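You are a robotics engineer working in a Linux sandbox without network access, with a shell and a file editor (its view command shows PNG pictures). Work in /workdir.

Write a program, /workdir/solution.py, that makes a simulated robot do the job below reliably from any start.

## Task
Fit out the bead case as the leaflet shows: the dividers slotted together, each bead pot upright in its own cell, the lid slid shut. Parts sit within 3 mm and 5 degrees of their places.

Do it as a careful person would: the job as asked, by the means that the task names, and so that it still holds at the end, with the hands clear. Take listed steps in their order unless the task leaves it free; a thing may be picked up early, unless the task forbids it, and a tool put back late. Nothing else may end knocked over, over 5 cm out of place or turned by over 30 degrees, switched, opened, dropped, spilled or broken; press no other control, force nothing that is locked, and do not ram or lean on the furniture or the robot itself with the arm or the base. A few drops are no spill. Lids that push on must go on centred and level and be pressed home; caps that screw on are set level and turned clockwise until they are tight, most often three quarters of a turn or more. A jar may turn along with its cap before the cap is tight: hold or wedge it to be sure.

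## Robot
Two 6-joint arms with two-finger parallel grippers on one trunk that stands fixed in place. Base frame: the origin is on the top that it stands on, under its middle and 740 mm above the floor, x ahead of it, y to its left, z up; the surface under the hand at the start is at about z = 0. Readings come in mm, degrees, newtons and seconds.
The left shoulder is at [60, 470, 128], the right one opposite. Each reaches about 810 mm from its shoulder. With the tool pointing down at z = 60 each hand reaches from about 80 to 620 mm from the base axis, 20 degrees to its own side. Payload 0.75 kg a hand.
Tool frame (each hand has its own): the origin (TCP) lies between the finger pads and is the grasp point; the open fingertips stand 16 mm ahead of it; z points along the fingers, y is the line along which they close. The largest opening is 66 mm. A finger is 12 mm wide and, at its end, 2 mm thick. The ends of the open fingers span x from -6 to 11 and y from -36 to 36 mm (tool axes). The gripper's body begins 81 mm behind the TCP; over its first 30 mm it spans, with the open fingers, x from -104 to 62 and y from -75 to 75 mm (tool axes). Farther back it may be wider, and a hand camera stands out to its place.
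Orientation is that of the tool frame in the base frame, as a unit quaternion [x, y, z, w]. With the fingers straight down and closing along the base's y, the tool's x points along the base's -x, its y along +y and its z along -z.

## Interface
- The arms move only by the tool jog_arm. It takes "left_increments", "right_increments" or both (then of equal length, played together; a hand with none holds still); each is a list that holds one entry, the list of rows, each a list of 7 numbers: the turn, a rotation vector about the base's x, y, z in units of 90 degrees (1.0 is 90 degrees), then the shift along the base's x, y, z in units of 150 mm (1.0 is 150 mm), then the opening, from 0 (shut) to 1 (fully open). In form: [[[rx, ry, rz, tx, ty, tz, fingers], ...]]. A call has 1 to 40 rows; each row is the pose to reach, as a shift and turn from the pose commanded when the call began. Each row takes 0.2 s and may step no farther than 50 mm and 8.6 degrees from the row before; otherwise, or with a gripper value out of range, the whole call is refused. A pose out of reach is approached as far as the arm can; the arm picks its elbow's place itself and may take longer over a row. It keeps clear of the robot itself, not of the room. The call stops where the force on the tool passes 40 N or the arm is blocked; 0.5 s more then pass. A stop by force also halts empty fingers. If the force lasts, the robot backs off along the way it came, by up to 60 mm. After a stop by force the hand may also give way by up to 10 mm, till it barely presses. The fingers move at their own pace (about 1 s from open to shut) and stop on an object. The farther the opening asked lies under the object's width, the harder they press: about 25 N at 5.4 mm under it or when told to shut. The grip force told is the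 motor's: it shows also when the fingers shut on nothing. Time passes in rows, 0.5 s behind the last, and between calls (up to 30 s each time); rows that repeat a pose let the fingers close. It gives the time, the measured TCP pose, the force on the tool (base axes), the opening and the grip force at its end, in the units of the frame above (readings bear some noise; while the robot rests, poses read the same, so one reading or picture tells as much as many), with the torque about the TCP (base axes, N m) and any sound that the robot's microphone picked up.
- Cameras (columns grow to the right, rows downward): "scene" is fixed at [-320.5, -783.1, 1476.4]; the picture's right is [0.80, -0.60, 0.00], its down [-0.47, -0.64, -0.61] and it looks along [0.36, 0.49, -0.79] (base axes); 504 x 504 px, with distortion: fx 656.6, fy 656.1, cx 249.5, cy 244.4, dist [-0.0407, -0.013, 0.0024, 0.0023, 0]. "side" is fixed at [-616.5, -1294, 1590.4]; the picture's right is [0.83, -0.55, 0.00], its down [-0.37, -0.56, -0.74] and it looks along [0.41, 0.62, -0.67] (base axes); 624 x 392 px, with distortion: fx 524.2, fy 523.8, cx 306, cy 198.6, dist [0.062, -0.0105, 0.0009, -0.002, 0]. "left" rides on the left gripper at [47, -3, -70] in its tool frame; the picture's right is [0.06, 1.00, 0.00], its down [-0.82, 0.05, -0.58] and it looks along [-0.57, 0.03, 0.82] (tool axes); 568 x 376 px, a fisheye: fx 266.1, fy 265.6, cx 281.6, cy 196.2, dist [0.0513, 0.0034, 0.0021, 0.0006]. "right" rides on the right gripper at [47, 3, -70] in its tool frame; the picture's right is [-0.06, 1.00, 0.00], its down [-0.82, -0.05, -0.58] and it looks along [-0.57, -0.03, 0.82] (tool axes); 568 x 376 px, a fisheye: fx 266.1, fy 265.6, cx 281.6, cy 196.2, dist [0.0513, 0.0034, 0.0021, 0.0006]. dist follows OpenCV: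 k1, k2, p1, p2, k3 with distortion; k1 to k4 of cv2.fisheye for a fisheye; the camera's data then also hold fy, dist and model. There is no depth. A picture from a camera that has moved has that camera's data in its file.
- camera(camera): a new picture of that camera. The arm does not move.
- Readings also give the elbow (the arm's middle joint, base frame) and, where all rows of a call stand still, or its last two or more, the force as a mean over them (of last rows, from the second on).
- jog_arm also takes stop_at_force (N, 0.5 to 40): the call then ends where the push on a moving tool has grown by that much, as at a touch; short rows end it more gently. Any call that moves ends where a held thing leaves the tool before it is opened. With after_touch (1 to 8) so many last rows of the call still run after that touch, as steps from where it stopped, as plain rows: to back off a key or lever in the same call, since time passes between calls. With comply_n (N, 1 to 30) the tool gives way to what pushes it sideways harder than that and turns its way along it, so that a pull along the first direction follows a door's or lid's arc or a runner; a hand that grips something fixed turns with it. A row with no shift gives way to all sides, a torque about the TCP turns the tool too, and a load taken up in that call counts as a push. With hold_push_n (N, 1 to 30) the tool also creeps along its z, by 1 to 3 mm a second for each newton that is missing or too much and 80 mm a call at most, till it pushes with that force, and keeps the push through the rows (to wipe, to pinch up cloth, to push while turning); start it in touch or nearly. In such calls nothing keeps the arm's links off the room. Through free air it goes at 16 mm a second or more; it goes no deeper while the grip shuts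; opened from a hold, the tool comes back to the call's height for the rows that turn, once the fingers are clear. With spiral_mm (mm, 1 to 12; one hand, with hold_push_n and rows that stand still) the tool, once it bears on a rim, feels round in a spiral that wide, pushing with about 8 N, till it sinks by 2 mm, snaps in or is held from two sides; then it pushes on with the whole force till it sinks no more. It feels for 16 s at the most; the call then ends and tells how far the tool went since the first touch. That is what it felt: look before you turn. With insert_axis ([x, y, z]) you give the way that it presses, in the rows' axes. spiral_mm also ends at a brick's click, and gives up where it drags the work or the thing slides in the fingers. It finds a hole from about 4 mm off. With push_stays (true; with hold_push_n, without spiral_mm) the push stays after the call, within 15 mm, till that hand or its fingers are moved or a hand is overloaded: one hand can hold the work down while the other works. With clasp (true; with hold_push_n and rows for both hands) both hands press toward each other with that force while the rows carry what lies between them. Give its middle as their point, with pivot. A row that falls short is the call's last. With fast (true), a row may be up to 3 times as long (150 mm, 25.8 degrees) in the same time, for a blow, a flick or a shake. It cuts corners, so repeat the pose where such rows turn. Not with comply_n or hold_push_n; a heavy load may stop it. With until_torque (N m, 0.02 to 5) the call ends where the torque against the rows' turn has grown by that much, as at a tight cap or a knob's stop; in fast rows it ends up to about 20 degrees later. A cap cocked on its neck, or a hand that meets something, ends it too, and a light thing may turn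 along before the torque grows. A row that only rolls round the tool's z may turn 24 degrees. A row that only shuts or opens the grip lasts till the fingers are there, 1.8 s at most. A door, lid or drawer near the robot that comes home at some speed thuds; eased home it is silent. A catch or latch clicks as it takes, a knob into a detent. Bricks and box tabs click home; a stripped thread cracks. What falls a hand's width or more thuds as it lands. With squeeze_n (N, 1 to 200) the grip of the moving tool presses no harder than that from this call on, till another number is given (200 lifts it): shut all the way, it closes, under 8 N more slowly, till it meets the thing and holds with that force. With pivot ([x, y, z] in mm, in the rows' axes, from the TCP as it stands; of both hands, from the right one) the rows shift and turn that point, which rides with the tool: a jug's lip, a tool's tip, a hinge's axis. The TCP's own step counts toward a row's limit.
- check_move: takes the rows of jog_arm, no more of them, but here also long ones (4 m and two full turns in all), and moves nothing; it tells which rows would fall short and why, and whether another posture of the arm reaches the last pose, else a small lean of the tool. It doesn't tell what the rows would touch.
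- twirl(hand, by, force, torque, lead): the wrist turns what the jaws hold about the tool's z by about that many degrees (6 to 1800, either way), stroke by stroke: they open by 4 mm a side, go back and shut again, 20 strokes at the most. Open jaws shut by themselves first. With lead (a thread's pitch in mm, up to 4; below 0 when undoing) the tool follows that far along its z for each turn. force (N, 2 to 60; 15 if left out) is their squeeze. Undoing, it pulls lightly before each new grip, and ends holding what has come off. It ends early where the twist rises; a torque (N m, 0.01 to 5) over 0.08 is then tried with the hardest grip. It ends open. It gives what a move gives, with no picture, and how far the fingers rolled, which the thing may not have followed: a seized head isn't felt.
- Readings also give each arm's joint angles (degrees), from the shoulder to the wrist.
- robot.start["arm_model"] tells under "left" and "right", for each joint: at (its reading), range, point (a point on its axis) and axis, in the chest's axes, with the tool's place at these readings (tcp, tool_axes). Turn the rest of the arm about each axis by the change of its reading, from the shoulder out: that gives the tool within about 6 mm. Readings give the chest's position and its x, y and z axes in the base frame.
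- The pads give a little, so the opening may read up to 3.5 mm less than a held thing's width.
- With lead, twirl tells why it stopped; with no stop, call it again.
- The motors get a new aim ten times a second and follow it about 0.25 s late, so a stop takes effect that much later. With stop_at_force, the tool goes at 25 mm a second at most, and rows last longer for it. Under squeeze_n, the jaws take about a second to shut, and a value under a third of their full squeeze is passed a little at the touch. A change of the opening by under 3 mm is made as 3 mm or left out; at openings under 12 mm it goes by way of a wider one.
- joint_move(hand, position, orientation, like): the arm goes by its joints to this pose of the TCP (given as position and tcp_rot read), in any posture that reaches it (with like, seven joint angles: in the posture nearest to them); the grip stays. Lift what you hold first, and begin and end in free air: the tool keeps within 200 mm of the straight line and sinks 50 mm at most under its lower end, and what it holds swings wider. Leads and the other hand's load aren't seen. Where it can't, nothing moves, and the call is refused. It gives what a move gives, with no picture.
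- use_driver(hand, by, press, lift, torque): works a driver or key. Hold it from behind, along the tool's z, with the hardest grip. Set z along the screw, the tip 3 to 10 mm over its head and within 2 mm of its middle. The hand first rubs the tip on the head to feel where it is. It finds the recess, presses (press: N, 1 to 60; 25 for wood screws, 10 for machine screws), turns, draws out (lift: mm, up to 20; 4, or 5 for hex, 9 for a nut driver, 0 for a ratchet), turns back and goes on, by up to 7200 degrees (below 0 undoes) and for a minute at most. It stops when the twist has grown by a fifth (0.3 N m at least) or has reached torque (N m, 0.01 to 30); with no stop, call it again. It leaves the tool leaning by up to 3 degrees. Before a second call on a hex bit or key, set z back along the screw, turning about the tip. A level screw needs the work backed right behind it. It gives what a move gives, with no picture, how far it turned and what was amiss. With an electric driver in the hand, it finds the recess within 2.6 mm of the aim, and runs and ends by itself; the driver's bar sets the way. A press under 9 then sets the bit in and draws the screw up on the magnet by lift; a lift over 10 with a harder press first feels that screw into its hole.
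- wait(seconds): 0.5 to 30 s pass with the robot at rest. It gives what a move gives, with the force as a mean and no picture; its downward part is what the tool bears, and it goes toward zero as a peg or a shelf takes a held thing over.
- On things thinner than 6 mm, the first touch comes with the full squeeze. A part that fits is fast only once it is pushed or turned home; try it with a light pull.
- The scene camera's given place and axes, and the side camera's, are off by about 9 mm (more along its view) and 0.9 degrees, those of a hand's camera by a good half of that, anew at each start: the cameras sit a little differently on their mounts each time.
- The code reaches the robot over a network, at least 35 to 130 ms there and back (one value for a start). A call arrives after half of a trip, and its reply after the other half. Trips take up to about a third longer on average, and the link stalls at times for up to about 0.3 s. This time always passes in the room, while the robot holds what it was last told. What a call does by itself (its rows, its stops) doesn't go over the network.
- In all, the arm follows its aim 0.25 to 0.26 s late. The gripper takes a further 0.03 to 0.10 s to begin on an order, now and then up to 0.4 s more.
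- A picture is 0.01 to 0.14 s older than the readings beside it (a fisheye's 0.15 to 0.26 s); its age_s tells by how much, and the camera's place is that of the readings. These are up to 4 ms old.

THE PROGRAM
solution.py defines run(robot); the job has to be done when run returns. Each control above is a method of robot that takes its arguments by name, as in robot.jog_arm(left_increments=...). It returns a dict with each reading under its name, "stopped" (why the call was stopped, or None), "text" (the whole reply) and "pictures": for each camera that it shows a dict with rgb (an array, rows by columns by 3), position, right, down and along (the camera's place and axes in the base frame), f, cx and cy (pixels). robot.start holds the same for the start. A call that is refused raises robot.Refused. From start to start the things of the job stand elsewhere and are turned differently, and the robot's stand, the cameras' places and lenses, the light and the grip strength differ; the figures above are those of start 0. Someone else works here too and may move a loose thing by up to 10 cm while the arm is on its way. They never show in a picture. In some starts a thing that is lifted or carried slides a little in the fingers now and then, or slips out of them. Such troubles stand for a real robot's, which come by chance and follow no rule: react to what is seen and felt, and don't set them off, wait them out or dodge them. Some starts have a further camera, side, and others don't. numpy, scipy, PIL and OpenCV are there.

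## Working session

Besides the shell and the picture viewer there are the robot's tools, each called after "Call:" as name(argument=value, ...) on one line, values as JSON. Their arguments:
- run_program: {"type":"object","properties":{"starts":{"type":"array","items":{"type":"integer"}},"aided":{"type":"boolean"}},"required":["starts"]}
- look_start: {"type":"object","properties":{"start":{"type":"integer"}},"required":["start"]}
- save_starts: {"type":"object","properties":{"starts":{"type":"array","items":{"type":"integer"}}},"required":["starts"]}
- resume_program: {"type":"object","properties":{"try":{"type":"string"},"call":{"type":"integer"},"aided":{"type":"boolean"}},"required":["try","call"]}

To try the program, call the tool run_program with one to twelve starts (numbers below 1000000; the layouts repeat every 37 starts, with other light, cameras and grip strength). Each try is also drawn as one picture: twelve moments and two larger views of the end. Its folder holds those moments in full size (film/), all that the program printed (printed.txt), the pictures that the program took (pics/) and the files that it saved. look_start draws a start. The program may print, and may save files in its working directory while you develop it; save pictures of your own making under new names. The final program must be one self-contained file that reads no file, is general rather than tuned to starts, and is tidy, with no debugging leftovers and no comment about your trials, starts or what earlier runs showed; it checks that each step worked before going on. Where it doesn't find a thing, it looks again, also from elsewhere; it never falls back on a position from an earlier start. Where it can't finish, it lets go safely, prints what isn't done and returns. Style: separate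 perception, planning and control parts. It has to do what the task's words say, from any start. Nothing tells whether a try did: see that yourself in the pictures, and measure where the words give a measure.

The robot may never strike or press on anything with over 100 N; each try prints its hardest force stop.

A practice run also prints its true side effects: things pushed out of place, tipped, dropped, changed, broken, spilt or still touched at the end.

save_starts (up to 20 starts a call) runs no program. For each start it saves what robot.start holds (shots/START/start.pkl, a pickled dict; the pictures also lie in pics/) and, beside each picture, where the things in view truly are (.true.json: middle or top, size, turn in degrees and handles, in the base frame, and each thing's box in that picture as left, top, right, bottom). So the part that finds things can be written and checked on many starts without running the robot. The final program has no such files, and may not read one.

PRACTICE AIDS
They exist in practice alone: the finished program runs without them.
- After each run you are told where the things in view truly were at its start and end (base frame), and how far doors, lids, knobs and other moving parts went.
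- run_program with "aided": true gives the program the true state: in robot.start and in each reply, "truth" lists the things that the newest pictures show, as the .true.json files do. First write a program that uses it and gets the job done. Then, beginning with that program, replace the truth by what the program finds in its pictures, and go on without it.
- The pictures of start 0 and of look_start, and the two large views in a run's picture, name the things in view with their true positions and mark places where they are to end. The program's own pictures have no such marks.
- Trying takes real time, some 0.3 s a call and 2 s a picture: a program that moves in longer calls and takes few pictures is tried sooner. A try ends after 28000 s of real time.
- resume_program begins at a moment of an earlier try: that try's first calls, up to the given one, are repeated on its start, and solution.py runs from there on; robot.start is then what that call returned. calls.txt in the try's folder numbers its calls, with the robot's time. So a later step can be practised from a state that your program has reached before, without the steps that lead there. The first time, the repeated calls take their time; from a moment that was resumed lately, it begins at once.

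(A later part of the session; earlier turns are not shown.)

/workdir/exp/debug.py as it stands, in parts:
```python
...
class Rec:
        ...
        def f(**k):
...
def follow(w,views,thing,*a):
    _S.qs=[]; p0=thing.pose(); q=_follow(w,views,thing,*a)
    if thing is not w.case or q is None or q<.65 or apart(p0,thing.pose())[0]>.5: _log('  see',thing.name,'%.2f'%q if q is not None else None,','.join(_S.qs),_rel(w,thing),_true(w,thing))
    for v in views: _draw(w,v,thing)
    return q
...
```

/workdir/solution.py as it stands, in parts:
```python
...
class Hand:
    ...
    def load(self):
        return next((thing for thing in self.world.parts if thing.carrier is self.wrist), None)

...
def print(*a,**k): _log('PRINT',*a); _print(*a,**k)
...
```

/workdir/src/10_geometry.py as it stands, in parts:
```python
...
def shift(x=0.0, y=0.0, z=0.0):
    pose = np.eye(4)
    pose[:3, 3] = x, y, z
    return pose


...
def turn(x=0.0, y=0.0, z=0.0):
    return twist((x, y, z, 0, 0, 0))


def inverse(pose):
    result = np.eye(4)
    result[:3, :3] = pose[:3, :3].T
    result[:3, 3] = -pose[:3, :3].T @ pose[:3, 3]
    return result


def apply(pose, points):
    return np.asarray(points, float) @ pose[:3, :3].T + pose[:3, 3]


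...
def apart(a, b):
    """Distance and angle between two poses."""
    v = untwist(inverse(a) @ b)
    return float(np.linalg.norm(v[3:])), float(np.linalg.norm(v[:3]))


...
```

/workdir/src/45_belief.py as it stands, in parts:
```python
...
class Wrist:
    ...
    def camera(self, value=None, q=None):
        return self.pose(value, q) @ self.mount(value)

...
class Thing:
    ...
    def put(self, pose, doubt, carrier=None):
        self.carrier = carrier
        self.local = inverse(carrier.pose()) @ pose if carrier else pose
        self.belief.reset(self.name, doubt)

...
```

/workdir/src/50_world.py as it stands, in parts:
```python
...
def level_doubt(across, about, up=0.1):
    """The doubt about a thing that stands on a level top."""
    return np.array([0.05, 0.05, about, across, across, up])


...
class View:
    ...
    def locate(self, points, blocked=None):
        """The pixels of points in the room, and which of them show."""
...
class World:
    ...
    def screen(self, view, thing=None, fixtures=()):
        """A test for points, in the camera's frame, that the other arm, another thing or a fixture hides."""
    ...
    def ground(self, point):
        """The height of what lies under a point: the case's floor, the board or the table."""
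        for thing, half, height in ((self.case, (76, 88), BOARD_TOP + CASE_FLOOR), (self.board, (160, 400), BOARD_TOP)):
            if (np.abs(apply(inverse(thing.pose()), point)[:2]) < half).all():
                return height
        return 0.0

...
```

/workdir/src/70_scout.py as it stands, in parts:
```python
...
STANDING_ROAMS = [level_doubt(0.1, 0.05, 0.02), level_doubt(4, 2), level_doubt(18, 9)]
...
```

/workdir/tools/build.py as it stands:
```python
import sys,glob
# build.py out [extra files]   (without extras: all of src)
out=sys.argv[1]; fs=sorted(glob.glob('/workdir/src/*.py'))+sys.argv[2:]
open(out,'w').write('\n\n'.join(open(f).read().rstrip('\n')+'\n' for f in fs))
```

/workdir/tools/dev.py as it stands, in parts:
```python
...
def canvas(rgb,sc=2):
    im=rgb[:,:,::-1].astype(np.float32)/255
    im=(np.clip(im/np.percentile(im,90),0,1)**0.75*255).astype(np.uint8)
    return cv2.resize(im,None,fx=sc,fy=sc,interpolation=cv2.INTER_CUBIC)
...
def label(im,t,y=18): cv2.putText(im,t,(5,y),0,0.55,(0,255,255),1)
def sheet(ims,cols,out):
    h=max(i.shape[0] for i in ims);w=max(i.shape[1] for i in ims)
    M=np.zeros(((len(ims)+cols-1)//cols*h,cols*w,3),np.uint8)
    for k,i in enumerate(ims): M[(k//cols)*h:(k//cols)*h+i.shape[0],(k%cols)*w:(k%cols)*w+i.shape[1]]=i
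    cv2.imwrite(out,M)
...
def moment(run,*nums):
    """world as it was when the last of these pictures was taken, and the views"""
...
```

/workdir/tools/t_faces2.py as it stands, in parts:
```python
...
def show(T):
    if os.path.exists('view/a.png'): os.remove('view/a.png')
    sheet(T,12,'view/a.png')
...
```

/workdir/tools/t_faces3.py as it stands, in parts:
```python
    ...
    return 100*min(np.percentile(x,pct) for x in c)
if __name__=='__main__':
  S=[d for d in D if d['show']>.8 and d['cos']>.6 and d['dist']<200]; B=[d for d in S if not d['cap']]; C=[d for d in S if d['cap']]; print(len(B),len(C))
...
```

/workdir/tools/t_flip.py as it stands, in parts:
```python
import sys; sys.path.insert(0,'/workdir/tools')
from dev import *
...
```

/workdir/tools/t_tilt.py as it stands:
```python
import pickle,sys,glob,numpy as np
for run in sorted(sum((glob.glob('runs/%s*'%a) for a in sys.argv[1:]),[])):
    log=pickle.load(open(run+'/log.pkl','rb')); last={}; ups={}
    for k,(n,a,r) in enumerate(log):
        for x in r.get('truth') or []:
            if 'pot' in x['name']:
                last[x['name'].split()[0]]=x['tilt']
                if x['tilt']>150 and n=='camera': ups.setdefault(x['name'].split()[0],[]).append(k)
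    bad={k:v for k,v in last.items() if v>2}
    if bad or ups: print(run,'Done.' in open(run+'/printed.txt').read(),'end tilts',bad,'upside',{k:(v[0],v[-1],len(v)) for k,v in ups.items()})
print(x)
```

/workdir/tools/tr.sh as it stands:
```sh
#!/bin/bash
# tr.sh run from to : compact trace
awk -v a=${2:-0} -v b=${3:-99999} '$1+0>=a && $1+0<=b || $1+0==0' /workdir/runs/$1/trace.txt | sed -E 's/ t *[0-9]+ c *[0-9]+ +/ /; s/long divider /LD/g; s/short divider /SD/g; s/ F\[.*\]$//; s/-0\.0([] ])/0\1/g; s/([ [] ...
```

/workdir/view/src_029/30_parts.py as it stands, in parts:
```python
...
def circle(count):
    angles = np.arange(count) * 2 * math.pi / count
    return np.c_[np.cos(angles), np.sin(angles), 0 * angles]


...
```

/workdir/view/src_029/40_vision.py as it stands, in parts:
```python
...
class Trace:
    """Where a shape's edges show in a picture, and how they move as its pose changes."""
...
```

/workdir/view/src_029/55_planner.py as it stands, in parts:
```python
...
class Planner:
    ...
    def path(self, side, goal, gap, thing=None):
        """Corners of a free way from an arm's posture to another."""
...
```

Call:
run_program(starts=[250,260,263,267,271,274,277,280], aided=true)

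```text
start 250: the program ran to its end; ended at 2452 s after 720 calls; force stops 0; side effects: none; picture: runs/031_start250/film.png
truly, at the start (base frame, mm): long divider middle [367.0, -205.0, 26.0], turned -90.0 degrees; long divider middle [399.0, -205.0, 26.0], turned -90.0 degrees; short divider middle [431.0, -205.0, 26.0], turned -90.0 degrees; short divider middle [463.0, -205.0, 26.0], turned -90.0 degrees; red bead pot middle [430.0, 8.0, 32.0], turned -121.0 degrees; orange bead pot middle [200.0, 267.0, 32.0], turned -123.0 degrees; yellow bead pot middle [461.0, 355.0, 32.0], turned -171.0 degrees; green bead pot middle [135.0, 314.0, 20.0], turned -81.0 degrees; teal bead pot middle [371.0, 382.0, 32.0], turned -37.0 degrees; blue bead pot middle [143.0, 169.0, 20.0], turned 84.0 degrees; purple bead pot middle [332.0, 204.0, 32.0], turned 118.0 degrees; pink bead pot middle [289.0, 381.0, 32.0], turned -119.0 degrees; white bead pot middle [305.0, 265.0, 32.0], turned -90.0 degrees; sliding lid middle [257.0, -205.0, 31.0], turned -90.0 degrees; wooden bead case middle [305.0, 40.0, 41.0], turned -90.0 degrees; green project board middle [325.0, 10.0, 11.0], turned -90.0 degrees
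truly, at the end (base frame, mm): long divider middle [331.0, 40.0, 31.0], turned -90.0 degrees; long divider middle [279.0, 41.0, 31.0], turned -90.0 degrees; short divider middle [305.0, 11.0, 31.0], turned -180.0 degrees; short divider middle [305.0, 71.0, 31.0], turned 0.0 degrees; red bead pot middle [357.0, 99.0, 37.0], turned 56.0 degrees; orange bead pot middle [358.0, 41.0, 37.0], turned -62.0 degrees; yellow bead pot middle [358.0, -20.0, 37.0], turned -175.0 degrees; green bead pot middle [305.0, 99.0, 37.0], turned -96.0 degrees; teal bead pot middle [306.0, 40.0, 37.0], turned -52.0 degrees; blue bead pot middle [306.0, -21.0, 37.0], turned 99.0 degrees; purple bead pot middle [252.0, 100.0, 37.0], turned 120.0 degrees; pink bead pot middle [253.0, 39.0, 37.0], turned -104.0 degrees; white bead pot middle [253.0, -20.0, 37.0], turned -26.0 degrees; sliding lid middle [257.0, -205.0, 31.0], turned -90.0 degrees; brown tray middle [100.0, -705.0, 11.0], turned -90.0 degrees
misled about red pot cell
misled about purple pot board
Trying the purple pot again: the purple pot is the other way up
misled about white pot board
Trying the white pot again: the white pot is the other way up
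Trying the red pot again: no hand can bring the red pot to its place
Trying the red pot again: no hand can bring the red pot to its place
Trying the red pot again: no hand can bring the red pot to its place
Trying the red pot again: no hand can bring the red pot to its place
Trying the red pot again: no hand can bring the red pot to its place
Trying the red pot again: no hand can bring the red pot to its place
Trying the red pot again: no hand can bring the red pot to its place
Trying the red pot again: no hand can bring the red pot to its place
Trying the red pot again: no hand can bring the red pot to its place
Trying the red pot again: no hand can bring the red pot to its place
Trying the red pot again: no hand can bring the red pot to its place
Trying the red pot again: no hand can bring the red pot to its place
Trying the red pot again: no hand can bring the red pot to its place
Trying the red pot again: no hand can bring the red pot to its place
Giving up: the red pot cannot be brought to its place
Not done: red pot, lid
real 3885 cpu 991 calls 720

start 260: the program ran to its end; ended at 2194 s after 768 calls; force stops 0; side effects: none; picture: runs/031_start260/film.png
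truly, at the start (base frame, mm): long divider middle [367.0, -255.0, 26.0], turned -90.0 degrees; long divider middle [399.0, -255.0, 26.0], turned -90.0 degrees; short divider middle [431.0, -255.0, 26.0], turned -90.0 degrees; short divider middle [463.0, -255.0, 26.0], turned -90.0 degrees; red bead pot middle [456.0, 79.0, 32.0], turned -43.0 degrees; orange bead pot middle [145.0, 29.0, 20.0], turned 140.0 degrees; yellow bead pot middle [342.0, 271.0, 32.0], turned 154.0 degrees; green bead pot middle [172.0, 169.0, 32.0], turned 103.0 degrees; teal bead pot middle [517.0, 217.0, 18.0], turned 88.0 degrees; blue bead pot middle [169.0, 275.0, 32.0], turned 61.0 degrees; purple bead pot middle [451.0, 147.0, 32.0], turned -101.0 degrees; pink bead pot middle [327.0, 359.0, 32.0], turned -54.0 degrees; white bead pot middle [406.0, 325.0, 32.0], turned -64.0 degrees; sliding lid middle [257.0, -255.0, 31.0], turned -90.0 degrees; wooden bead case middle [305.0, -10.0, 41.0], turned -90.0 degrees; green project board middle [325.0, -40.0, 11.0], turned -90.0 degrees
truly, at the end (base frame, mm): long divider middle [279.0, -10.0, 31.0], turned -90.0 degrees; long divider middle [331.0, -10.0, 31.0], turned -90.0 degrees; short divider middle [305.0, 20.0, 31.0], turned -180.0 degrees; short divider middle [305.0, -40.0, 31.0], turned -180.0 degrees; red bead pot middle [358.0, 49.0, 37.0], turned 121.0 degrees; orange bead pot middle [359.0, -11.0, 37.0], turned 170.0 degrees; yellow bead pot middle [358.0, -71.0, 37.0], turned -26.0 degrees; green bead pot middle [305.0, 50.0, 37.0], turned -101.0 degrees; teal bead pot middle [305.0, -10.0, 37.0], turned 161.0 degrees; blue bead pot middle [304.0, -71.0, 37.0], turned 91.0 degrees; purple bead pot middle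 [253.0, 49.0, 37.0], turned -146.0 degrees; pink bead pot middle [253.0, -11.0, 37.0], turned -54.0 degrees; white bead pot middle [254.0, -70.0, 37.0], turned -50.0 degrees; sliding lid middle [306.0, -14.0, 71.0], turned -90.0 degrees
misled about green pot cell
misled about teal pot board
Trying the teal pot again: the teal pot is the other way up
misled about purple pot board
Trying the purple pot again: the purple pot is the other way up
Done.
real 3423 cpu 738 calls 768

start 263: the program ran to its end; ended at 4337 s after 1099 calls; force stops 0; side effects: none; picture: runs/031_start263/film.png
truly, at the start (base frame, mm): long divider middle [367.0, -255.0, 26.0], turned -90.0 degrees; long divider middle [399.0, -255.0, 26.0], turned -90.0 degrees; short divider middle [431.0, -255.0, 26.0], turned -90.0 degrees; short divider middle [463.0, -255.0, 26.0], turned -90.0 degrees; red bead pot middle [439.0, -5.0, 32.0], turned -32.0 degrees; orange bead pot middle [138.0, 199.0, 20.0], turned 81.0 degrees; yellow bead pot middle [530.0, 210.0, 18.0], turned -88.0 degrees; green bead pot middle [193.0, 254.0, 32.0], turned -168.0 degrees; teal bead pot middle [433.0, 201.0, 32.0], turned 16.0 degrees; blue bead pot middle [121.0, -17.0, 18.0], turned 95.0 degrees; purple bead pot middle [372.0, 132.0, 32.0], turned -22.0 degrees; pink bead pot middle [377.0, 402.0, 18.0], turned -2.0 degrees; white bead pot middle [360.0, 213.0, 32.0], turned -131.0 degrees; sliding lid middle [257.0, -255.0, 31.0], turned -90.0 degrees; wooden bead case middle [305.0, -10.0, 41.0], turned -90.0 degrees; green project board middle [325.0, -40.0, 11.0], turned -90.0 degrees
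truly, at the end (base frame, mm): long divider middle [279.0, -10.0, 31.0], turned 90.0 degrees; long divider middle [331.0, -10.0, 31.0], turned -90.0 degrees; short divider middle [304.0, -40.0, 31.0], turned -180.0 degrees; short divider middle [305.0, 20.0, 31.0], turned -180.0 degrees; red bead pot middle [357.0, 50.0, 37.0], turned -32.0 degrees; orange bead pot middle [357.0, -11.0, 37.0], turned 140.0 degrees; yellow bead pot middle [681.0, 269.0, 18.0], turned -2.0 degrees; green bead pot middle [193.0, 254.0, 32.0], turned -168.0 degrees; teal bead pot middle [433.0, 201.0, 32.0], turned 16.0 degrees; blue bead pot middle [121.0, -17.0, 18.0], turned 95.0 degrees; purple bead pot middle [372.0, 132.0, 32.0], turned -22.0 degrees; pink bead pot middle [377.0, 402.0, 18.0], turned -2.0 degrees; white bead pot middle [360.0, 213.0, 32.0], turned -132.0 degrees; sliding lid middle [257.0, -255.0, 31.0], turned -90.0 degrees
Trying the long divider 1 again: the long divider 1 sits otherwise in the fingers than planned
Trying the long divider 2 again: the long divider 2 is not in the fingers
Trying the long divider 2 again: the long divider 2 sits otherwise in the fingers than planned
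Trying the orange pot again: the place of the orange pot is not known
misled about yellow pot board
Trying the yellow pot again: the yellow pot is the other way up
Trying the yellow pot again: the yellow pot is not in the fingers
Trying the yellow pot again: not found: yellow pot
Trying the yellow pot again: the yellow pot does not show
Trying the yellow pot again: the yellow pot has been moved
Trying the yellow pot again: not found: yellow pot
Trying the yellow pot again: not found: yellow pot
Trying the yellow pot again: the yellow pot has been moved
Trying the yellow pot again: the yellow pot does not show
Trying the yellow pot again: the yellow pot has been moved
Trying the yellow pot again: the yellow pot has been moved
Trying the yellow pot again: the yellow pot does not show
Trying the yellow pot again: the yellow pot has been moved
Giving up: the yellow pot cannot be brought to its place
Not done: yellow pot, green pot, teal pot, blue pot, purple pot, pink pot, white pot, lid
real 5223 cpu 1695 calls 1099

start 267: the program ran to its end; ended at 1991 s after 644 calls; force stops 0; side effects: none; picture: runs/031_start267/film.png
truly, at the start (base frame, mm): long divider middle [367.0, -255.0, 26.0], turned -90.0 degrees; long divider middle [399.0, -255.0, 26.0], turned -90.0 degrees; short divider middle [431.0, -255.0, 26.0], turned -90.0 degrees; short divider middle [463.0, -255.0, 26.0], turned -90.0 degrees; red bead pot middle [331.0, 161.0, 32.0], turned 158.0 degrees; orange bead pot middle [122.0, 207.0, 18.0], turned -87.0 degrees; yellow bead pot middle [458.0, 261.0, 32.0], turned -172.0 degrees; green bead pot middle [178.0, 389.0, 18.0], turned -173.0 degrees; teal bead pot middle [313.0, 280.0, 32.0], turned -102.0 degrees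; blue bead pot middle [205.0, 134.0, 32.0], turned 25.0 degrees; purple bead pot middle [466.0, 17.0, 32.0], turned -91.0 degrees; pink bead pot middle [358.0, 341.0, 32.0], turned 25.0 degrees; white bead pot middle [461.0, 350.0, 32.0], turned 2.0 degrees; sliding lid middle [257.0, -255.0, 31.0], turned -90.0 degrees; wooden bead case middle [305.0, -10.0, 41.0], turned -90.0 degrees; green project board middle [325.0, -40.0, 11.0], turned -90.0 degrees
truly, at the end (base frame, mm): long divider middle [332.0, -9.0, 31.0], turned -90.0 degrees; long divider middle [280.0, -9.0, 31.0], turned -90.0 degrees; short divider middle [306.0, 22.0, 31.0], turned 180.0 degrees; short divider middle [305.0, -38.0, 31.0], turned 180.0 degrees; red bead pot middle [358.0, 51.0, 37.0], turned -56.0 degrees; orange bead pot middle [359.0, -8.0, 37.0], turned 41.0 degrees; yellow bead pot middle [358.0, -69.0, 37.0], turned -89.0 degrees; green bead pot middle [376.0, 187.0, 32.0], turned -64.0 degrees; teal bead pot middle [313.0, 280.0, 32.0], turned -102.0 degrees; blue bead pot middle [205.0, 134.0, 32.0], turned 25.0 degrees; purple bead pot middle [466.0, 17.0, 32.0], turned -91.0 degrees; pink bead pot middle [358.0, 341.0, 32.0], turned 25.0 degrees; white bead pot middle [461.0, 350.0, 32.0], turned 2.0 degrees; sliding lid middle [257.0, -255.0, 31.0], turned -90.0 degrees
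misled about red pot board
Trying the red pot again: the red pot is the other way up
misled about yellow pot board
Trying the yellow pot again: the yellow pot is the other way up
Trying the green pot again: the green pot sits otherwise in the fingers than planned
Trying the green pot again: no hand can bring the green pot to its place
Trying the green pot again: no hand can bring the green pot to its place
Trying the green pot again: no hand can bring the green pot to its place
Trying the green pot again: no hand can bring the green pot to its place
Trying the green pot again: no hand can bring the green pot to its place
Trying the green pot again: no hand can bring the green pot to its place
Trying the green pot again: no hand can bring the green pot to its place
Trying the green pot again: no hand can bring the green pot to its place
Trying the green pot again: no hand can bring the green pot to its place
Trying the green pot again: no hand can bring the green pot to its place
Trying the green pot again: no hand can bring the green pot to its place
Trying the green pot again: no hand can bring the green pot to its place
Giving up: the green pot cannot be brought to its place
Trying another place: the left arm stopped: left hand out of reach, approached as far as the arm can
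Not done: green pot, teal pot, blue pot, purple pot, pink pot, white pot, lid
real 3448 cpu 827 calls 644

start 271: the program ran to its end; ended at 1871 s after 604 calls; force stops 0; side effects: none; picture: runs/031_start271/film.png
truly, at the start (base frame, mm): long divider middle [367.0, -155.0, 26.0], turned -90.0 degrees; long divider middle [399.0, -155.0, 26.0], turned -90.0 degrees; short divider middle [431.0, -155.0, 26.0], turned -90.0 degrees; short divider middle [463.0, -155.0, 26.0], turned -90.0 degrees; red bead pot middle [426.0, 36.0, 32.0], turned -67.0 degrees; orange bead pot middle [214.0, 270.0, 32.0], turned -41.0 degrees; yellow bead pot middle [477.0, 370.0, 32.0], turned 100.0 degrees; green bead pot middle [133.0, 275.0, 20.0], turned 116.0 degrees; teal bead pot middle [366.0, 395.0, 32.0], turned -19.0 degrees; blue bead pot middle [230.0, 443.0, 32.0], turned -109.0 degrees; purple bead pot middle [413.0, 272.0, 32.0], turned 73.0 degrees; pink bead pot middle [375.0, 500.0, 18.0], turned -175.0 degrees; white bead pot middle [457.0, 427.0, 32.0], turned 80.0 degrees; sliding lid middle [257.0, -155.0, 31.0], turned -90.0 degrees; wooden bead case middle [305.0, 90.0, 41.0], turned -90.0 degrees; green project board middle [325.0, 60.0, 11.0], turned -90.0 degrees
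truly, at the end (base frame, mm): long divider middle [279.0, 91.0, 31.0], turned -90.0 degrees; long divider middle [331.0, 91.0, 31.0], turned -90.0 degrees; short divider middle [305.0, 120.0, 31.0], turned 0.0 degrees; short divider middle [305.0, 61.0, 31.0], turned 0.0 degrees; red bead pot middle [357.0, 150.0, 37.0], turned 14.0 degrees; orange bead pot middle [358.0, 90.0, 37.0], turned 4.0 degrees; yellow bead pot middle [357.0, 30.0, 37.0], turned 114.0 degrees; green bead pot middle [304.0, 150.0, 37.0], turned 94.0 degrees; teal bead pot middle [358.0, 380.0, 30.0], turned 31.0 degrees; blue bead pot middle [230.0, 443.0, 32.0], turned -109.0 degrees; purple bead pot middle [413.0, 272.0, 32.0], turned 73.0 degrees; pink bead pot middle [375.0, 500.0, 18.0], turned -175.0 degrees; white bead pot middle [457.0, 427.0, 32.0], turned 80.0 degrees; sliding lid middle [257.0, -155.0, 31.0], turned -90.0 degrees; wooden bead case middle [305.0, 91.0, 41.0], turned -90.0 degrees; brown tray middle [100.0, -655.0, 11.0], turned -90.0 degrees
Trying the red pot again: the place of the red pot is not known
misled about green pot board
Trying the green pot again: the green pot is the other way up
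misled about teal pot cell
Trying the teal pot again: something has been moved
Trying the teal pot again: the teal pot sits otherwise in the fingers than planned
Trying the teal pot again: the teal pot sits otherwise in the fingers than planned
Trying the teal pot again: no hand can bring the teal pot to its place
Trying the teal pot again: no hand can bring the teal pot to its place
Trying the teal pot again: no hand can bring the teal pot to its place
Trying the teal pot again: no hand can bring the teal pot to its place
Trying the teal pot again: no hand can bring the teal pot to its place
Trying the teal pot again: no hand can bring the teal pot to its place
Trying the teal pot again: no hand can bring the teal pot to its place
Trying the teal pot again: no hand can bring the teal pot to its place
Trying the teal pot again: no hand can bring the teal pot to its place
Trying the teal pot again: no hand can bring the teal pot to its place
Trying the teal pot again: no hand can bring the teal pot to its place
Giving up: the teal pot cannot be brought to its place
Not done: teal pot, blue pot, purple pot, pink pot, white pot, lid
real 3344 cpu 767 calls 604

start 274: the program ran to its end; ended at 2968 s after 932 calls; force stops 0; side effects: none; picture: runs/031_start274/film.png
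truly, at the start (base frame, mm): long divider middle [367.0, -255.0, 26.0], turned -90.0 degrees; long divider middle [399.0, -255.0, 26.0], turned -90.0 degrees; short divider middle [431.0, -255.0, 26.0], turned -90.0 degrees; short divider middle [463.0, -255.0, 26.0], turned -90.0 degrees; red bead pot middle [439.0, 92.0, 32.0], turned -110.0 degrees; orange bead pot middle [118.0, 154.0, 18.0], turned -85.0 degrees; yellow bead pot middle [407.0, 346.0, 32.0], turned -9.0 degrees; green bead pot middle [129.0, -73.0, 18.0], turned -90.0 degrees; teal bead pot middle [410.0, 258.0, 32.0], turned -136.0 degrees; blue bead pot middle [175.0, 247.0, 32.0], turned -90.0 degrees; purple bead pot middle [462.0, -36.0, 32.0], turned -28.0 degrees; pink bead pot middle [466.0, 327.0, 32.0], turned -85.0 degrees; white bead pot middle [345.0, 196.0, 32.0], turned 17.0 degrees; sliding lid middle [257.0, -255.0, 31.0], turned -90.0 degrees; wooden bead case middle [305.0, -10.0, 41.0], turned -90.0 degrees; green project board middle [325.0, -40.0, 11.0], turned -90.0 degrees
truly, at the end (base frame, mm): long divider middle [332.0, -9.0, 31.0], turned -90.0 degrees; long divider middle [280.0, -9.0, 31.0], turned -90.0 degrees; short divider middle [306.0, 22.0, 31.0], turned -180.0 degrees; short divider middle [306.0, -38.0, 31.0], turned -180.0 degrees; red bead pot middle [358.0, 51.0, 37.0], turned 153.0 degrees; orange bead pot middle [357.0, -9.0, 37.0], turned -19.0 degrees; yellow bead pot middle [357.0, -68.0, 37.0], turned -25.0 degrees; green bead pot middle [306.0, 50.0, 37.0], turned 171.0 degrees; teal bead pot middle [307.0, -9.0, 37.0], turned -136.0 degrees; blue bead pot middle [306.0, -70.0, 37.0], turned -92.0 degrees; purple bead pot middle [254.0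, 52.0, 37.0], turned 30.0 degrees; pink bead pot middle [254.0, -9.0, 37.0], turned -86.0 degrees; white bead pot middle [255.0, -70.0, 37.0], turned 72.0 degrees; sliding lid middle [306.0, -13.0, 71.0], turned -90.0 degrees
Trying the red pot again: the place of the red pot is not known
misled about green pot board
Trying the green pot again: something has been moved
Trying the green pot again: the green pot is the other way up
Trying the green pot again: the green pot has been moved
misled about white pot board
Trying the white pot again: the white pot is the other way up
Trying the white pot again: the white pot sits otherwise in the fingers than planned
Done.
real 4161 cpu 1044 calls 932

start 277: the program ran to its end; ended at 2510 s after 916 calls; force stops 0; side effects: none; picture: runs/031_start277/film.png
truly, at the start (base frame, mm): long divider middle [367.0, -155.0, 26.0], turned -90.0 degrees; long divider middle [399.0, -155.0, 26.0], turned -90.0 degrees; short divider middle [431.0, -155.0, 26.0], turned -90.0 degrees; short divider middle [463.0, -155.0, 26.0], turned -90.0 degrees; red bead pot middle [333.0, 234.0, 32.0], turned -69.0 degrees; orange bead pot middle [190.0, 380.0, 32.0], turned 57.0 degrees; yellow bead pot middle [465.0, 424.0, 32.0], turned 48.0 degrees; green bead pot middle [131.0, 196.0, 20.0], turned 116.0 degrees; teal bead pot middle [402.0, 505.0, 18.0], turned 177.0 degrees; blue bead pot middle [178.0, 309.0, 32.0], turned -124.0 degrees; purple bead pot middle [460.0, 11.0, 32.0], turned 19.0 degrees; pink bead pot middle [405.0, 316.0, 32.0], turned 81.0 degrees; white bead pot middle [323.0, 335.0, 32.0], turned -99.0 degrees; sliding lid middle [257.0, -155.0, 31.0], turned -90.0 degrees; wooden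 bead case middle [305.0, 90.0, 41.0], turned -90.0 degrees; green project board middle [325.0, 60.0, 11.0], turned -90.0 degrees
truly, at the end (base frame, mm): long divider middle [279.0, 92.0, 31.0], turned -90.0 degrees; long divider middle [331.0, 92.0, 31.0], turned -90.0 degrees; short divider middle [305.0, 122.0, 31.0], turned 0.0 degrees; short divider middle [305.0, 62.0, 31.0], turned 0.0 degrees; red bead pot middle [357.0, 152.0, 37.0], turned -143.0 degrees; orange bead pot middle [359.0, 92.0, 37.0], turned 88.0 degrees; yellow bead pot middle [358.0, 32.0, 37.0], turned -107.0 degrees; green bead pot middle [305.0, 151.0, 37.0], turned 101.0 degrees; teal bead pot middle [306.0, 91.0, 37.0], turned -11.0 degrees; blue bead pot middle [306.0, 33.0, 37.0], turned 57.0 degrees; purple bead pot middle [254.0, 151.0, 37.0], turned -160.0 degrees; pink bead pot middle [254.0, 92.0, 37.0], turned 97.0 degrees; white bead pot middle [254.0, 31.0, 37.0], turned -83.0 degrees; sliding lid middle [306.0, 88.0, 71.0], turned -90.0 degrees; wooden bead case middle [305.0, 92.0, 41.0], turned -90.0 degrees; brown tray middle [100.0, -655.0, 11.0], turned -90.0 degrees
misled about yellow pot cell
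Trying the yellow pot again: something has been moved
Trying the yellow pot again: no hand can bring the yellow pot to its place
Trying the yellow pot again: no hand can bring the yellow pot to its place
Trying the yellow pot again: no hand can bring the yellow pot to its place
Trying the yellow pot again: no hand can bring the yellow pot to its place
Trying the yellow pot again: no hand can bring the yellow pot to its place
Trying the yellow pot again: no hand can bring the yellow pot to its place
Trying the blue pot again: the blue pot sits otherwise in the fingers than planned
Done.
real 3928 cpu 936 calls 916

start 280: the program ran to its end; ended at 7094 s after 1788 calls; force stops 0; side effects: none; picture: runs/031_start280/film.png
truly, at the start (base frame, mm): long divider middle [367.0, -255.0, 26.0], turned -90.0 degrees; long divider middle [399.0, -255.0, 26.0], turned -90.0 degrees; short divider middle [431.0, -255.0, 26.0], turned -90.0 degrees; short divider middle [463.0, -255.0, 26.0], turned -90.0 degrees; red bead pot middle [444.0, 11.0, 32.0], turned 44.0 degrees; orange bead pot middle [242.0, 337.0, 32.0], turned 26.0 degrees; yellow bead pot middle [385.0, 215.0, 32.0], turned -90.0 degrees; green bead pot middle [186.0, -23.0, 32.0], turned -170.0 degrees; teal bead pot middle [398.0, 272.0, 32.0], turned 77.0 degrees; blue bead pot middle [144.0, 50.0, 20.0], turned -16.0 degrees; purple bead pot middle [441.0, 177.0, 32.0], turned -135.0 degrees; pink bead pot middle [452.0, 349.0, 32.0], turned 35.0 degrees; white bead pot middle [315.0, 275.0, 32.0], turned 69.0 degrees; sliding lid middle [257.0, -255.0, 31.0], turned -90.0 degrees; wooden bead case middle [305.0, -10.0, 41.0], turned -90.0 degrees; green project board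 middle [325.0, -40.0, 11.0], turned -90.0 degrees
truly, at the end (base frame, mm): long divider middle [278.0, -12.0, 31.0], turned -90.0 degrees; long divider middle [330.0, -11.0, 31.0], turned -90.0 degrees; short divider middle [304.0, -41.0, 31.0], turned -180.0 degrees; short divider middle [304.0, 18.0, 31.0], turned -180.0 degrees; red bead pot middle [357.0, 48.0, 37.0], turned 29.0 degrees; orange bead pot middle [357.0, -11.0, 37.0], turned 42.0 degrees; yellow bead pot middle [357.0, -71.0, 37.0], turned 169.0 degrees; green bead pot middle [305.0, 48.0, 37.0], turned 115.0 degrees; teal bead pot middle [304.0, -11.0, 37.0], turned 77.0 degrees; blue bead pot middle [305.0, -72.0, 37.0], turned -16.0 degrees; purple bead pot middle [252.0, 48.0, 37.0], turned -135.0 degrees; pink bead pot middle [252.0, -12.0, 37.0], turned 128.0 degrees; white bead pot middle [115.0, 142.0, 20.0], turned -60.0 degrees; sliding lid middle [257.0, -255.0, 31.0], turned -90.0 degrees
misled about yellow pot board
Trying the yellow pot again: the yellow pot is the other way up
misled about pink pot board
Trying the pink pot again: the pink pot is the other way up
Trying the white pot again: not found: white pot
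Trying the white pot again: the white pot is the other way up
Trying the white pot again: something has been moved
Trying the white pot again: not found: white pot
Trying the white pot again: not found: white pot
Trying the white pot again: the white pot is the other way up
Trying the white pot again: something has been moved
Trying the white pot again: not found: white pot
Trying the white pot again: the white pot does not show
Trying the white pot again: not found: white pot
Trying the white pot again: the white pot has been moved
Trying the white pot again: the white pot is the other way up
Trying the white pot again: something has been moved
Trying the white pot again: not found: white pot
Giving up: the white pot cannot be brought to its place
Not done: blue pot, white pot, lid
real 6864 cpu 2244 calls 1788
```

```bash
cd /workdir && export OMP_NUM_THREADS=1; python3 tools/build.py solution.py; python3 tools/t_tilt.py 031 | cut -c1-250; python3 - <<'EOF'
import glob,re,pickle,collections,numpy as np
V=collections.defaultdict(list)
for run in sorted(glob.glob('runs/031*')):
    log=pickle.load(open(run+'/log.pkl','rb'))
    for l in open(run+'/trace.txt'):
        m=re.match(r'\s*(\d+) .* mottle (\w+) pot (\S+) (\w+) d(\d+)',l)
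        if m:
            k=int(m.group(1)); tr=[x for x in log[k][2].get('truth') or [] if x['name'].startswith(m.group(2)+' bead')]
            t=tr[0]['tilt'] if tr else -1
            V[m.group(2),'up' if t<20 else 'inv' if t>160 else 'side-'+m.group(4)].append((float(m.group(3)),run[-3:],k,int(m.group(5))))
for k in sorted(V):
    v=sorted(V[k]); print(k,len(v),v[:4],'...',v[-1][0])
EOF
```

```text
runs/031_start250 False end tilts {'red': 180} upside {'red': (307, 719, 111), 'purple': (449, 470, 7), 'white': (591, 612, 7)}
runs/031_start260 True end tilts {} upside {'green': (344, 665, 81), 'teal': (393, 418, 8), 'purple': (517, 537, 7)}
runs/031_start263 False end tilts {'yellow': 90, 'blue': 90, 'pink': 90} upside {'yellow': (380, 405, 7)}
runs/031_start267 False end tilts {} upside {'red': (296, 319, 7), 'yellow': (462, 500, 12)}
runs/031_start271 False end tilts {'teal': 90, 'pink': 90} upside {'green': (434, 457, 7), 'teal': (535, 567, 11)}
runs/031_start274 True end tilts {} upside {'green': (408, 528, 44), 'white': (768, 790, 7)}
runs/031_start277 True end tilts {} upside {'yellow': (419, 480, 21), 'teal': (584, 596, 7), 'blue': (671, 698, 12)}
runs/031_start280 False end tilts {'white': 180} upside {'yellow': (333, 355, 7), 'pink': (536, 561, 9), 'white': (656, 1787, 446)}
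{'name': 'sliding lid', 'centre': [257.0, -255.0, 31.0], 'size': [184.0, 159.0, 22.0], 'yaw': -90.0, 'tilt': 0, 'foot_top_z': [20.0, 42.0]}
('blue', 'inv') 12 [(2.03, '277', 676, 118), (2.08, '277', 683, 118), (2.08, '277', 686, 118), (2.08, '277', 696, 118)] ... 2.18
('blue', 'side-bottom') 6 [(1.31, '277', 709, 122), (1.33, '277', 711, 122), (1.37, '277', 665, 129), (1.45, '277', 663, 154)] ... 2.61
('green', 'inv') 22 [(1.67, '260', 651, 112), (1.7, '260', 368, 109), (1.72, '271', 457, 121), (1.81, '260', 653, 113)] ... 3.24
('green', 'side-bottom') 7 [(1.4, '260', 672, 110), (1.71, '271', 463, 103), (1.78, '271', 465, 103), (1.8, '260', 670, 110)] ... 2.4
('pink', 'inv') 6 [(3.43, '280', 561, 111), (3.84, '280', 536, 93), (3.98, '280', 538, 93), (4.25, '280', 547, 161)] ... 4.31
('pink', 'side-bottom') 3 [(2.83, '280', 570, 97), (2.95, '280', 568, 97), (4.72, '280', 530, 113)] ... 4.72
('purple', 'inv') 11 [(1.77, '260', 535, 139), (2.67, '250', 449, 103), (2.75, '250', 451, 103), (2.84, '260', 525, 178)] ... 3.47
('purple', 'side-bottom') 5 [(1.42, '250', 480, 106), (1.56, '250', 478, 106), (1.84, '250', 444, 117), (2.32, '260', 508, 147)] ... 2.84
('red', 'inv') 15 [(2.25, '250', 719, 191), (2.29, '250', 702, 145), (2.29, '267', 307, 168), (2.31, '250', 698, 150)] ... 2.73
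('red', 'side-bottom') 2 [(1.35, '267', 325, 104), (1.98, '267', 288, 118)] ... 1.98
('teal', 'inv') 18 [(2.18, '271', 537, 101), (2.19, '271', 535, 101), (2.24, '277', 592, 118), (2.28, '277', 584, 118)] ... 4.21
('teal', 'side-bottom') 11 [(0.99, '277', 600, 120), (1.08, '277', 598, 120), (1.39, '271', 529, 119), (1.68, '277', 612, 156)] ... 2.93
('white', 'inv') 16 [(0.33, '280', 678, 115), (4.47, '274', 781, 173), (4.53, '274', 787, 136), (4.66, '274', 779, 167)] ... 5.64
('white', 'side-bottom') 4 [(4.05, '250', 620, 104), (4.51, '250', 618, 104), (4.83, '274', 762, 118), (6.08, '250', 586, 118)] ... 6.08
('yellow', 'inv') 28 [(1.76, '277', 477, 147), (3.66, '267', 490, 108), (3.67, '263', 405, 126), (3.68, '267', 488, 108)] ... 4.65
('yellow', 'side-bottom') 8 [(2.38, '280', 363, 95), (2.39, '280', 327, 107), (2.53, '263', 414, 112), (2.56, '263', 412, 112)] ... 4.93
```

```bash
cd /workdir && for r in 267 271; do echo "#### $r"; n=$(grep -n "no hand can" runs/031_start$r/trace.txt | head -1 | cut -d: -f1); head -$n runs/031_start$r/trace.txt | grep -v "slide\|travel" | tail -22 | sed -E 's/ t *[0-9]+ c *[0-9]+ +/ /' | cut -c1-165; done
```

```text
#### 267
559 === FIT green pot
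562 adopt green pot 0.34 2 [-127.2 397.2 5.4] ax[-7.7 56.8]
562 cap 1.6
580 ROUTE green pot left grip[-0.77 0.00 0.64] take(c0.35 gap58 room8.0) to[419 243 30] lean90 leave(c0.06 gap46 room11.9)
582 see green pot 0.53 l0.53,l0.52 [-127.4 397.0 3.9] ax[-7.7 56.7] TRUE[-128 398 6] yaw-83 tilt90
584 see green pot 0.48 l0.48,l0.52 [-127.7 396.3 5.0] ax[-7.8 56.8] TRUE[-128 398 6] yaw-83 tilt90
586 fingers 0 -> 34.2
589 see green pot 0.52 l0.52,l0.51,l0.51 [109.5 252.6 84.9] ax[-57.3 -0.3] TRUE[109 252 84] yaw0 tilt90
591 see case None l- [-0.1 -18.9 31.3 0.2] TRUE[306 -9 41] yaw0
591 see green pot 0.52 l0.52,l0.53,l0.53 [108.1 254.6 47.2] ax[-57.3 -0.1] TRUE[107 255 47] yaw0 tilt91
596 fingers 46 -> 46.2
598 see green pot 0.57 l0.57,l0.57 [108.2 255.2 17.5] ax[-57.2 -0.0] TRUE[108 255 18] yaw0 tilt90
601 adopt green pot 0.53 2 [107.5 254.8 17.1] ax[-57.2 0.2]
601 cap 4.4
601 ROUTE green pot left grip[0.82 0.00 -0.57] take(c0.21 gap58 room11.5) to[374 183 32] lean0 leave(c0.18 gap46 room20.4)
603 see green pot 0.57 l0.57,l0.57 [107.1 255.0 17.6] ax[-57.3 0.4] TRUE[108 255 18] yaw0 tilt90
605 see green pot 0.54 l0.54,l0.54 [107.1 254.8 18.0] ax[-57.3 0.3] TRUE[108 255 18] yaw0 tilt90
608 fingers 0 -> 34.2
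611 see case 0.64 l0.64,l0.65 [-0.0 -19.0 31.1 0.2] TRUE[306 -9 41] yaw0
611 see green pot 0.49 l0.32,l0.31,l0.49 [58.7 192.8 84.0] ax[-3.5 -0.3] TRUE[64 194 86] yaw27 tilt3
611 PRINT Trying the green pot again: the green pot sits otherwise in the fingers than planned
614 PRINT Trying the green pot again: no hand can bring the green pot to its place
#### 271
550 mottle teal pot 3.20 cap d166
550 see teal pot 0.30 l0.30,l0.30 [1.9 -1.2 24.9] ax[0.0 -0.0] TRUE[2 -2 25] yaw259 tilt180
550 PRINT Trying the teal pot again: something has been moved
552 see red pot 0.40 l0.40,l0.45 [52.2 59.4 24.7] ax[0.0 0.1] TRUE[52 59 25] yaw104 tilt0
552 see orange pot 0.58 l0.58,l0.64 [52.9 -0.8 25.0] ax[0.1 -0.0] TRUE[53 -1 25] yaw94 tilt0
552 see yellow pot 0.64 l0.64,l0.65 [52.0 -60.4 25.2] ax[0.0 -0.0] TRUE[52 -61 25] yaw204 tilt0
552 see green pot 0.34 l0.34,l0.35 [-1.2 59.4 25.1] ax[-0.0 -0.0] TRUE[-1 59 25] yaw184 tilt0
554 see green pot 0.62 l0.62,l0.63 [-1.3 59.4 25.2] ax[0.0 0.0] TRUE[-1 59 25] yaw184 tilt0
562 adopt teal pot 0.53 144 [-3.6 -1.1 35.3] ax[-18.3 3.4]
562 ROUTE teal pot left grip[-0.77 0.00 0.64] take(c0.17 gap58 room7.1) to[365 377 30] lean90 leave(c0.11 gap46 room8.1)
564 see teal pot 0.46 l0.46,l0.51 [-1.1 -1.2 30.5] ax[-7.2 1.1] TRUE[2 -2 25] yaw259 tilt180
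564 mottle teal pot 2.87 bottom d146
567 see teal pot 0.31 l0.31,l0.34 [-1.4 -0.8 30.2] ax[-7.7 1.3] TRUE[2 -2 25] yaw259 tilt180
569 fingers 0 -> 34.5
572 see case None l- [0.0 -19.8 29.8 0.2] TRUE[305 91 41] yaw0
572 see teal pot 0.50 l0.41,l0.50,l0.55 [47.9 283.1 79.2] ax[-28.9 -48.9] TRUE[48 282 80] yaw-7 tilt98
572 PRINT Trying the teal pot again: the teal pot sits otherwise in the fingers than planned
575 ROUTE teal pot left grip[-0.68 -0.01 0.74] take(c0.00 gap0 room0.0) to[364 377 30] lean90 leave(c0.19 gap46 room4.8)
577 see case None l- [0.0 -19.8 29.9 0.2] TRUE[305 91 41] yaw0
577 see teal pot 0.60 l0.47,l0.60,l0.61 [50.8 281.6 88.0] ax[-29.3 49.0] TRUE[49 284 85] yaw266 tilt92
577 PRINT Trying the teal pot again: the teal pot sits otherwise in the fingers than planned
579 PRINT Trying the teal pot again: no hand can bring the teal pot to its place
```

```bash
cd /workdir && tools/tr.sh 031_start280 640 745 | grep -v "slide\|travel\|see \(red\|orange\|yellow\|green\|teal\|blue\|purple\|pink\|case\)" | head -32; echo; tools/tr.sh 031_start263 398 425 | grep -v "see case" | head -32
```

```text
641 see white pot 0.53 l0.53,l0.56 [123.0 314.9 19.0] ax[-28.4 -49.7] TRUE[123 316 18] yaw240 tilt90
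643 adopt white pot 0.55 2 [122.8 315.8 19.5] ax[-27.9 -50.0]
643 cap 11.0
643 ROUTE white pot left grip[-0.77 0.00 0.64] take(c0.14 gap58 room13.5) to[127 83 20] lean180 leave(c0.30 gap46 room11.3)
645 see white pot 0.64 l0.64,l0.65 [123.4 315.5 18.1] ax[-27.8 -50.1] TRUE[123 316 18] yaw240 tilt90
649 see white pot 0.57 l0.57,l0.57 [123.7 315.5 17.9] ax[-27.7 -50.1] TRUE[123 316 18] yaw240 tilt90
652 fingers 0 -> 34.6
656 see white pot 0.48 l0.48,l0.49,l0.52 [-175.8 93.2 87.5] ax[-0.1 0.5] TRUE[-174 94 88] yaw31 tilt177
658 see white pot 0.41 l0.41,l0.41,l0.45 [-174.4 94.3 36.5] ax[0.3 0.1] TRUE[-173 95 37] yaw32 tilt176
671 fingers 46 -> 45.5
673 see white pot None l- [-174.4 90.7 7.1] ax[0.3 0] TRUE[-173 92 8] yaw29 tilt180
673 inject trouble the white pot does not show where it should be
673 ROUTE white pot right grip[-0.00 0.00 1.00] take(c0.09 gap58 room22.4) to[249 -70 38] lean180 leave(c0.95 gap41 room0.2)
676 see white pot 0.60 r0.60,r0.60 [-173.4 91.3 7.1] ax[0.3 0] TRUE[-173 92 8] yaw29 tilt180
676 mottle white pot 5.22 bottom d175
678 see white pot 0.03 r0.03,r0.04 [-173.4 91.3 7.1] ax[0.3 0] TRUE[-189 154 8] yaw30 tilt180
678 mottle white pot 0.33 bottom d115
678 see white pot 0.01 r0.01,r0.04 [-173.4 91.3 7.1] ax[-0.3 0] TRUE[-189 154 8] yaw30 tilt180
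678 inject trouble something has been moved
684 adopt white pot 0.00 45 None
701 adopt white pot 0.00 72 None
730 adopt white pot 0.00 72 None

398 see red pot 0.63 r0.63,r0.66 [51.9 59.8 25.0] ax[0 0.1] TRUE[52 60 25] yaw58 tilt0
398 see orange pot 0.73 r0.73 [51.8 -1.1 25.1] ax[0.1 0] TRUE[52 -1 25] yaw230 tilt0
398 ROUTE yellow pot left grip[0.77 0.00 0.64] take(c0.26 gap58 room14.2) to[468 320 30] lean90 leave(c0.15 gap46 room12.9)
399 travel r at[335 -430 280] q[8 -16 97 -0 99 8] gap65.9
401 travel l at[128 104 116] q[100 -5 134 -71 43 -75] gap58.1
402 see yellow pot 0.49 l0.49,l0.48 [-175.5 104.8 8.2] ax[0.1 0.2] TRUE[-174 104 8] yaw100 tilt180
402 mottle yellow pot 3.81 bottom d183
403 slide l to[129 105 57] miss[1.4 -0.4] gap58.1
404 slide l to[129 105 57] miss[1.2 -0.3] gap58.1
405 see yellow pot 0.37 l0.37,l0.38 [-175.6 104.7 8.1] ax[0.1 0.2] TRUE[-174 104 8] yaw100 tilt180
405 mottle yellow pot 3.67 bottom d126
406 slide l to[129 105 38] miss[0.2 0.1] gap58.1
407 fingers 0 -> 34.3
408 slide l to[128 104 118] miss[0.7 -2.0] gap34.3
411 travel l at[477 305 110] q[31 45 52 -22 119 145] gap34.3
412 see yellow pot 0.63 l0.54,l0.63,l0.63 [151.9 332.9 86.7] ax[-28.8 49.5] TRUE[154 330 85] yaw120 tilt90
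412 mottle yellow pot 2.56 bottom d112
413 slide l to[479 302 73] miss[0.3 -1.1] gap34.3
414 see yellow pot 0.55 l0.55,l0.54,l0.54 [154.4 329.7 48.4] ax[-28.8 49.6] TRUE[157 327 47] yaw119 tilt91
414 mottle yellow pot 2.53 bottom d112
415 slide l to[479 302 48] miss[1.0 -0.8] gap34.3
416 slide l to[479 302 48] miss[0.5 0.1] gap34.3
417 slide l to[479 302 42] miss[0.5 1.0] gap34.3
418 fingers 46 -> 46.4
419 slide l to[479 302 111] miss[0.2 -0.3] gap46.4
420 see yellow pot 0.65 l0.65,l0.65 [155.9 327.2 19.5] ax[-29.9 48.8] TRUE[157 326 18] yaw120 tilt90
421 travel l at[430 320 140] q[25 28 71 -5 111 109] gap65.9
422 adopt yellow pot 0.62 2 [156.1 326.5 19.9] ax[-29.7 49.0]
422 cap 8.9
422 ROUTE yellow pot left grip[0.71 0.00 -0.71] take(c0.22 gap58 room13.5) to[365 -69 37] lean0 leave(c0.44 gap46 room2.9)
423 travel l at[457 337 107] q[3 4 122 58 45 80] gap58.1
424 see yellow pot 0.61 l0.61,l0.62 [155.7 327.4 19.8] ax[-29.3 49.2] TRUE[157 326 18] yaw120 tilt90
```

```bash
cd /workdir && export OMP_NUM_THREADS=1 && grep -n "white pot" runs/031_start280/trace.txt | grep -A9 -B5 "other way up" | sed -n 1,16p | sed -E 's/ t *[0-9]+ c *[0-9]+ +/ /' | cut -c1-150; cat > tools/t_inv.py <<'EOF'
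"""Collects near views of inverted pots, with the pose put to the truth (relative to the seen case where possible)."""
import sys; sys.path.insert(0,'/workdir/tools')
from dev import *
import re
out=[]
for run in sys.argv[2:]:
    log=pickle.load(open(run+'/log.pkl','rb')); count={}
    for n in sorted(int(f[-7:-4]) if f[-8]=='m' else int(f[-8:-4]) for f in glob.glob(run+'/m*.pkl')):
        inv=[x for x in log[n][2].get('truth') or [] if 'pot' in x['name'] and x['tilt']>178 and x['centre'][2]<40]
        if not inv: continue
        w,(v,)=moment(run,n); c=[x for x in v.truth if 'bead case' in x['name'] and x['centre'][2]<80]
        if not c: continue
        C=shift(*c[0]['centre'])@turn(z=c[0]['yaw']+90)@shift(z=-29); w.follow([v],w.case,STANDING_ROAMS,0.46)
        for x in inv:
            pot=[p for p in w.pots if p.name.split()[0]==x['name'].split()[0]][0]
            if isinstance(pot.carrier,Wrist): continue
            p=apply(w.case.pose()@inverse(C),x['centre']); p[2]=w.ground(p)+20; pose=shift(*p)@turn(y=180); pot.put(pose,level_doubt(1,.1,.3))
            d=apart(v.camera(),pose)[0]; ok=v.locate(apply(pose,circle(12)*15+(0,0,-19)),w.screen(v,pot))[1].mean()
            key=(pot.name,d//40)
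            if d<300 and ok>.9 and count.get(key,0)<3: count[key]=count.get(key,0)+1; out.append((run,n,pot.name,pose,d))
    print(run,len(out),flush=True)
pickle.dump(out,open(sys.argv[1],'wb'))
EOF
(python3 tools/t_inv.py view/inv_a.pkl runs/031_start2{50,60,63,67,71} runs/027_start145 > view/fa.txt 2>&1 & python3 tools/t_inv.py view/inv_b.pkl runs/031_start2{74,77,80} runs/027_start129 > view/fb.txt 2>&1; wait); tail -n1 view/fa.txt; tail -n1 view/fb.txt
cat > tools/t_inv2.py <<'EOF'
import sys; sys.path.insert(0,'/workdir/tools')
from dev import *
import os
D=pickle.load(open('view/inv_a.pkl','rb'))+pickle.load(open('view/inv_b.pkl','rb'))
def get(d):
    run,n,name,pose,dist=d; w,(v,)=moment(run,n); w.follow([v],w.case,STANDING_ROAMS,0.46); pot=[p for p in w.pots if p.name==name][0]; return w,v,pot,pose
if __name__=='__main__':
    T=[]; seen=set()
    for d in D:
        k=(d[0],d[2])
        if d[4]>175 or k in seen: continue
        seen.add(k); w,v,pot,pose=get(d); pot.put(pose,level_doubt(1.5,.1,.3)); q=w.follow([v],pot,STANDING_ROAMS[:1],0.1)
        c=v.locate(pot.pose()[None,:3,3]+(0,0,8))[0][0]; r=int(30*266/d[4]*1.15); sc=250/(2*r)
        im=cv2.warpAffine(canvas(v.data['rgb'],1),np.array([[sc,0,125-c[0]*sc],[0,sc,125-c[1]*sc]]),(250,250),flags=cv2.INTER_CUBIC)
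        tr=Trace(v.picture,pot.shape,inverse(v.camera())@pot.pose(),w.screen(v,pot))
        for u in ((tr.pixels-c)*sc+125).round().astype(int): cv2.circle(im,tuple(map(int,u)),1,(255,255,0),-1)
        label(im,'%s %d q%.2f'%(d[0][-3:],d[1],q or 0)); T.append(im)
    if os.path.exists('view/a.png'): os.remove('view/a.png')
    sheet(T[:20],5,'view/a.png')
EOF
python3 tools/t_inv2.py
```

```text
962:1131 adopt white pot 0.40 36 [-189.6 155.9 7.3] ax[-0.3 -0.1]
963:1131 ROUTE white pot left grip[0.00 -0.09 -1.00] take(c0.03 gap58 room26.7) to[249 -70 38] lean0 leave(c0.46 gap41 room3.3)
965:1133 see white pot 0.36 l0.36,l0.33 [-189.2 155.1 7.4] ax[-0.3 -0.1] TRUE[-189 154 8] yaw30 tilt180
966:1133 mottle white pot 5.13 cap d174
967:1133 see white pot 0.39 l0.39,l0.38 [-189.7 154.7 7.4] ax[0.3 0.1] TRUE[-189 154 8] yaw30 tilt180
968:1133 PRINT Trying the white pot again: the white pot is the other way up
978:1136 ROUTE white pot left grip[-0.77 0.00 0.64] take(c0.15 gap58 room12.8) to[383 232 30] lean90 leave(c0.07 gap46 room12.9)
981:1140 see white pot None l- [-189.7 154.7 7.5] ax[0.2 0.0] TRUE[-189 154 8] yaw30 tilt180
982:1140 PRINT Trying the white pot again: something has been moved
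995:1151 adopt white pot 0.00 63 None
1007:1174 adopt white pot 0.00 72 None
1022:1202 adopt white pot 0.00 72 None
1039:1239 adopt white pot 0.00 72 None
1040:1239 PRINT Trying the white pot again: not found: white pot
1053:1247 adopt white pot 0.00 72 None
--
runs/027_start145 67
runs/027_start129 54
```

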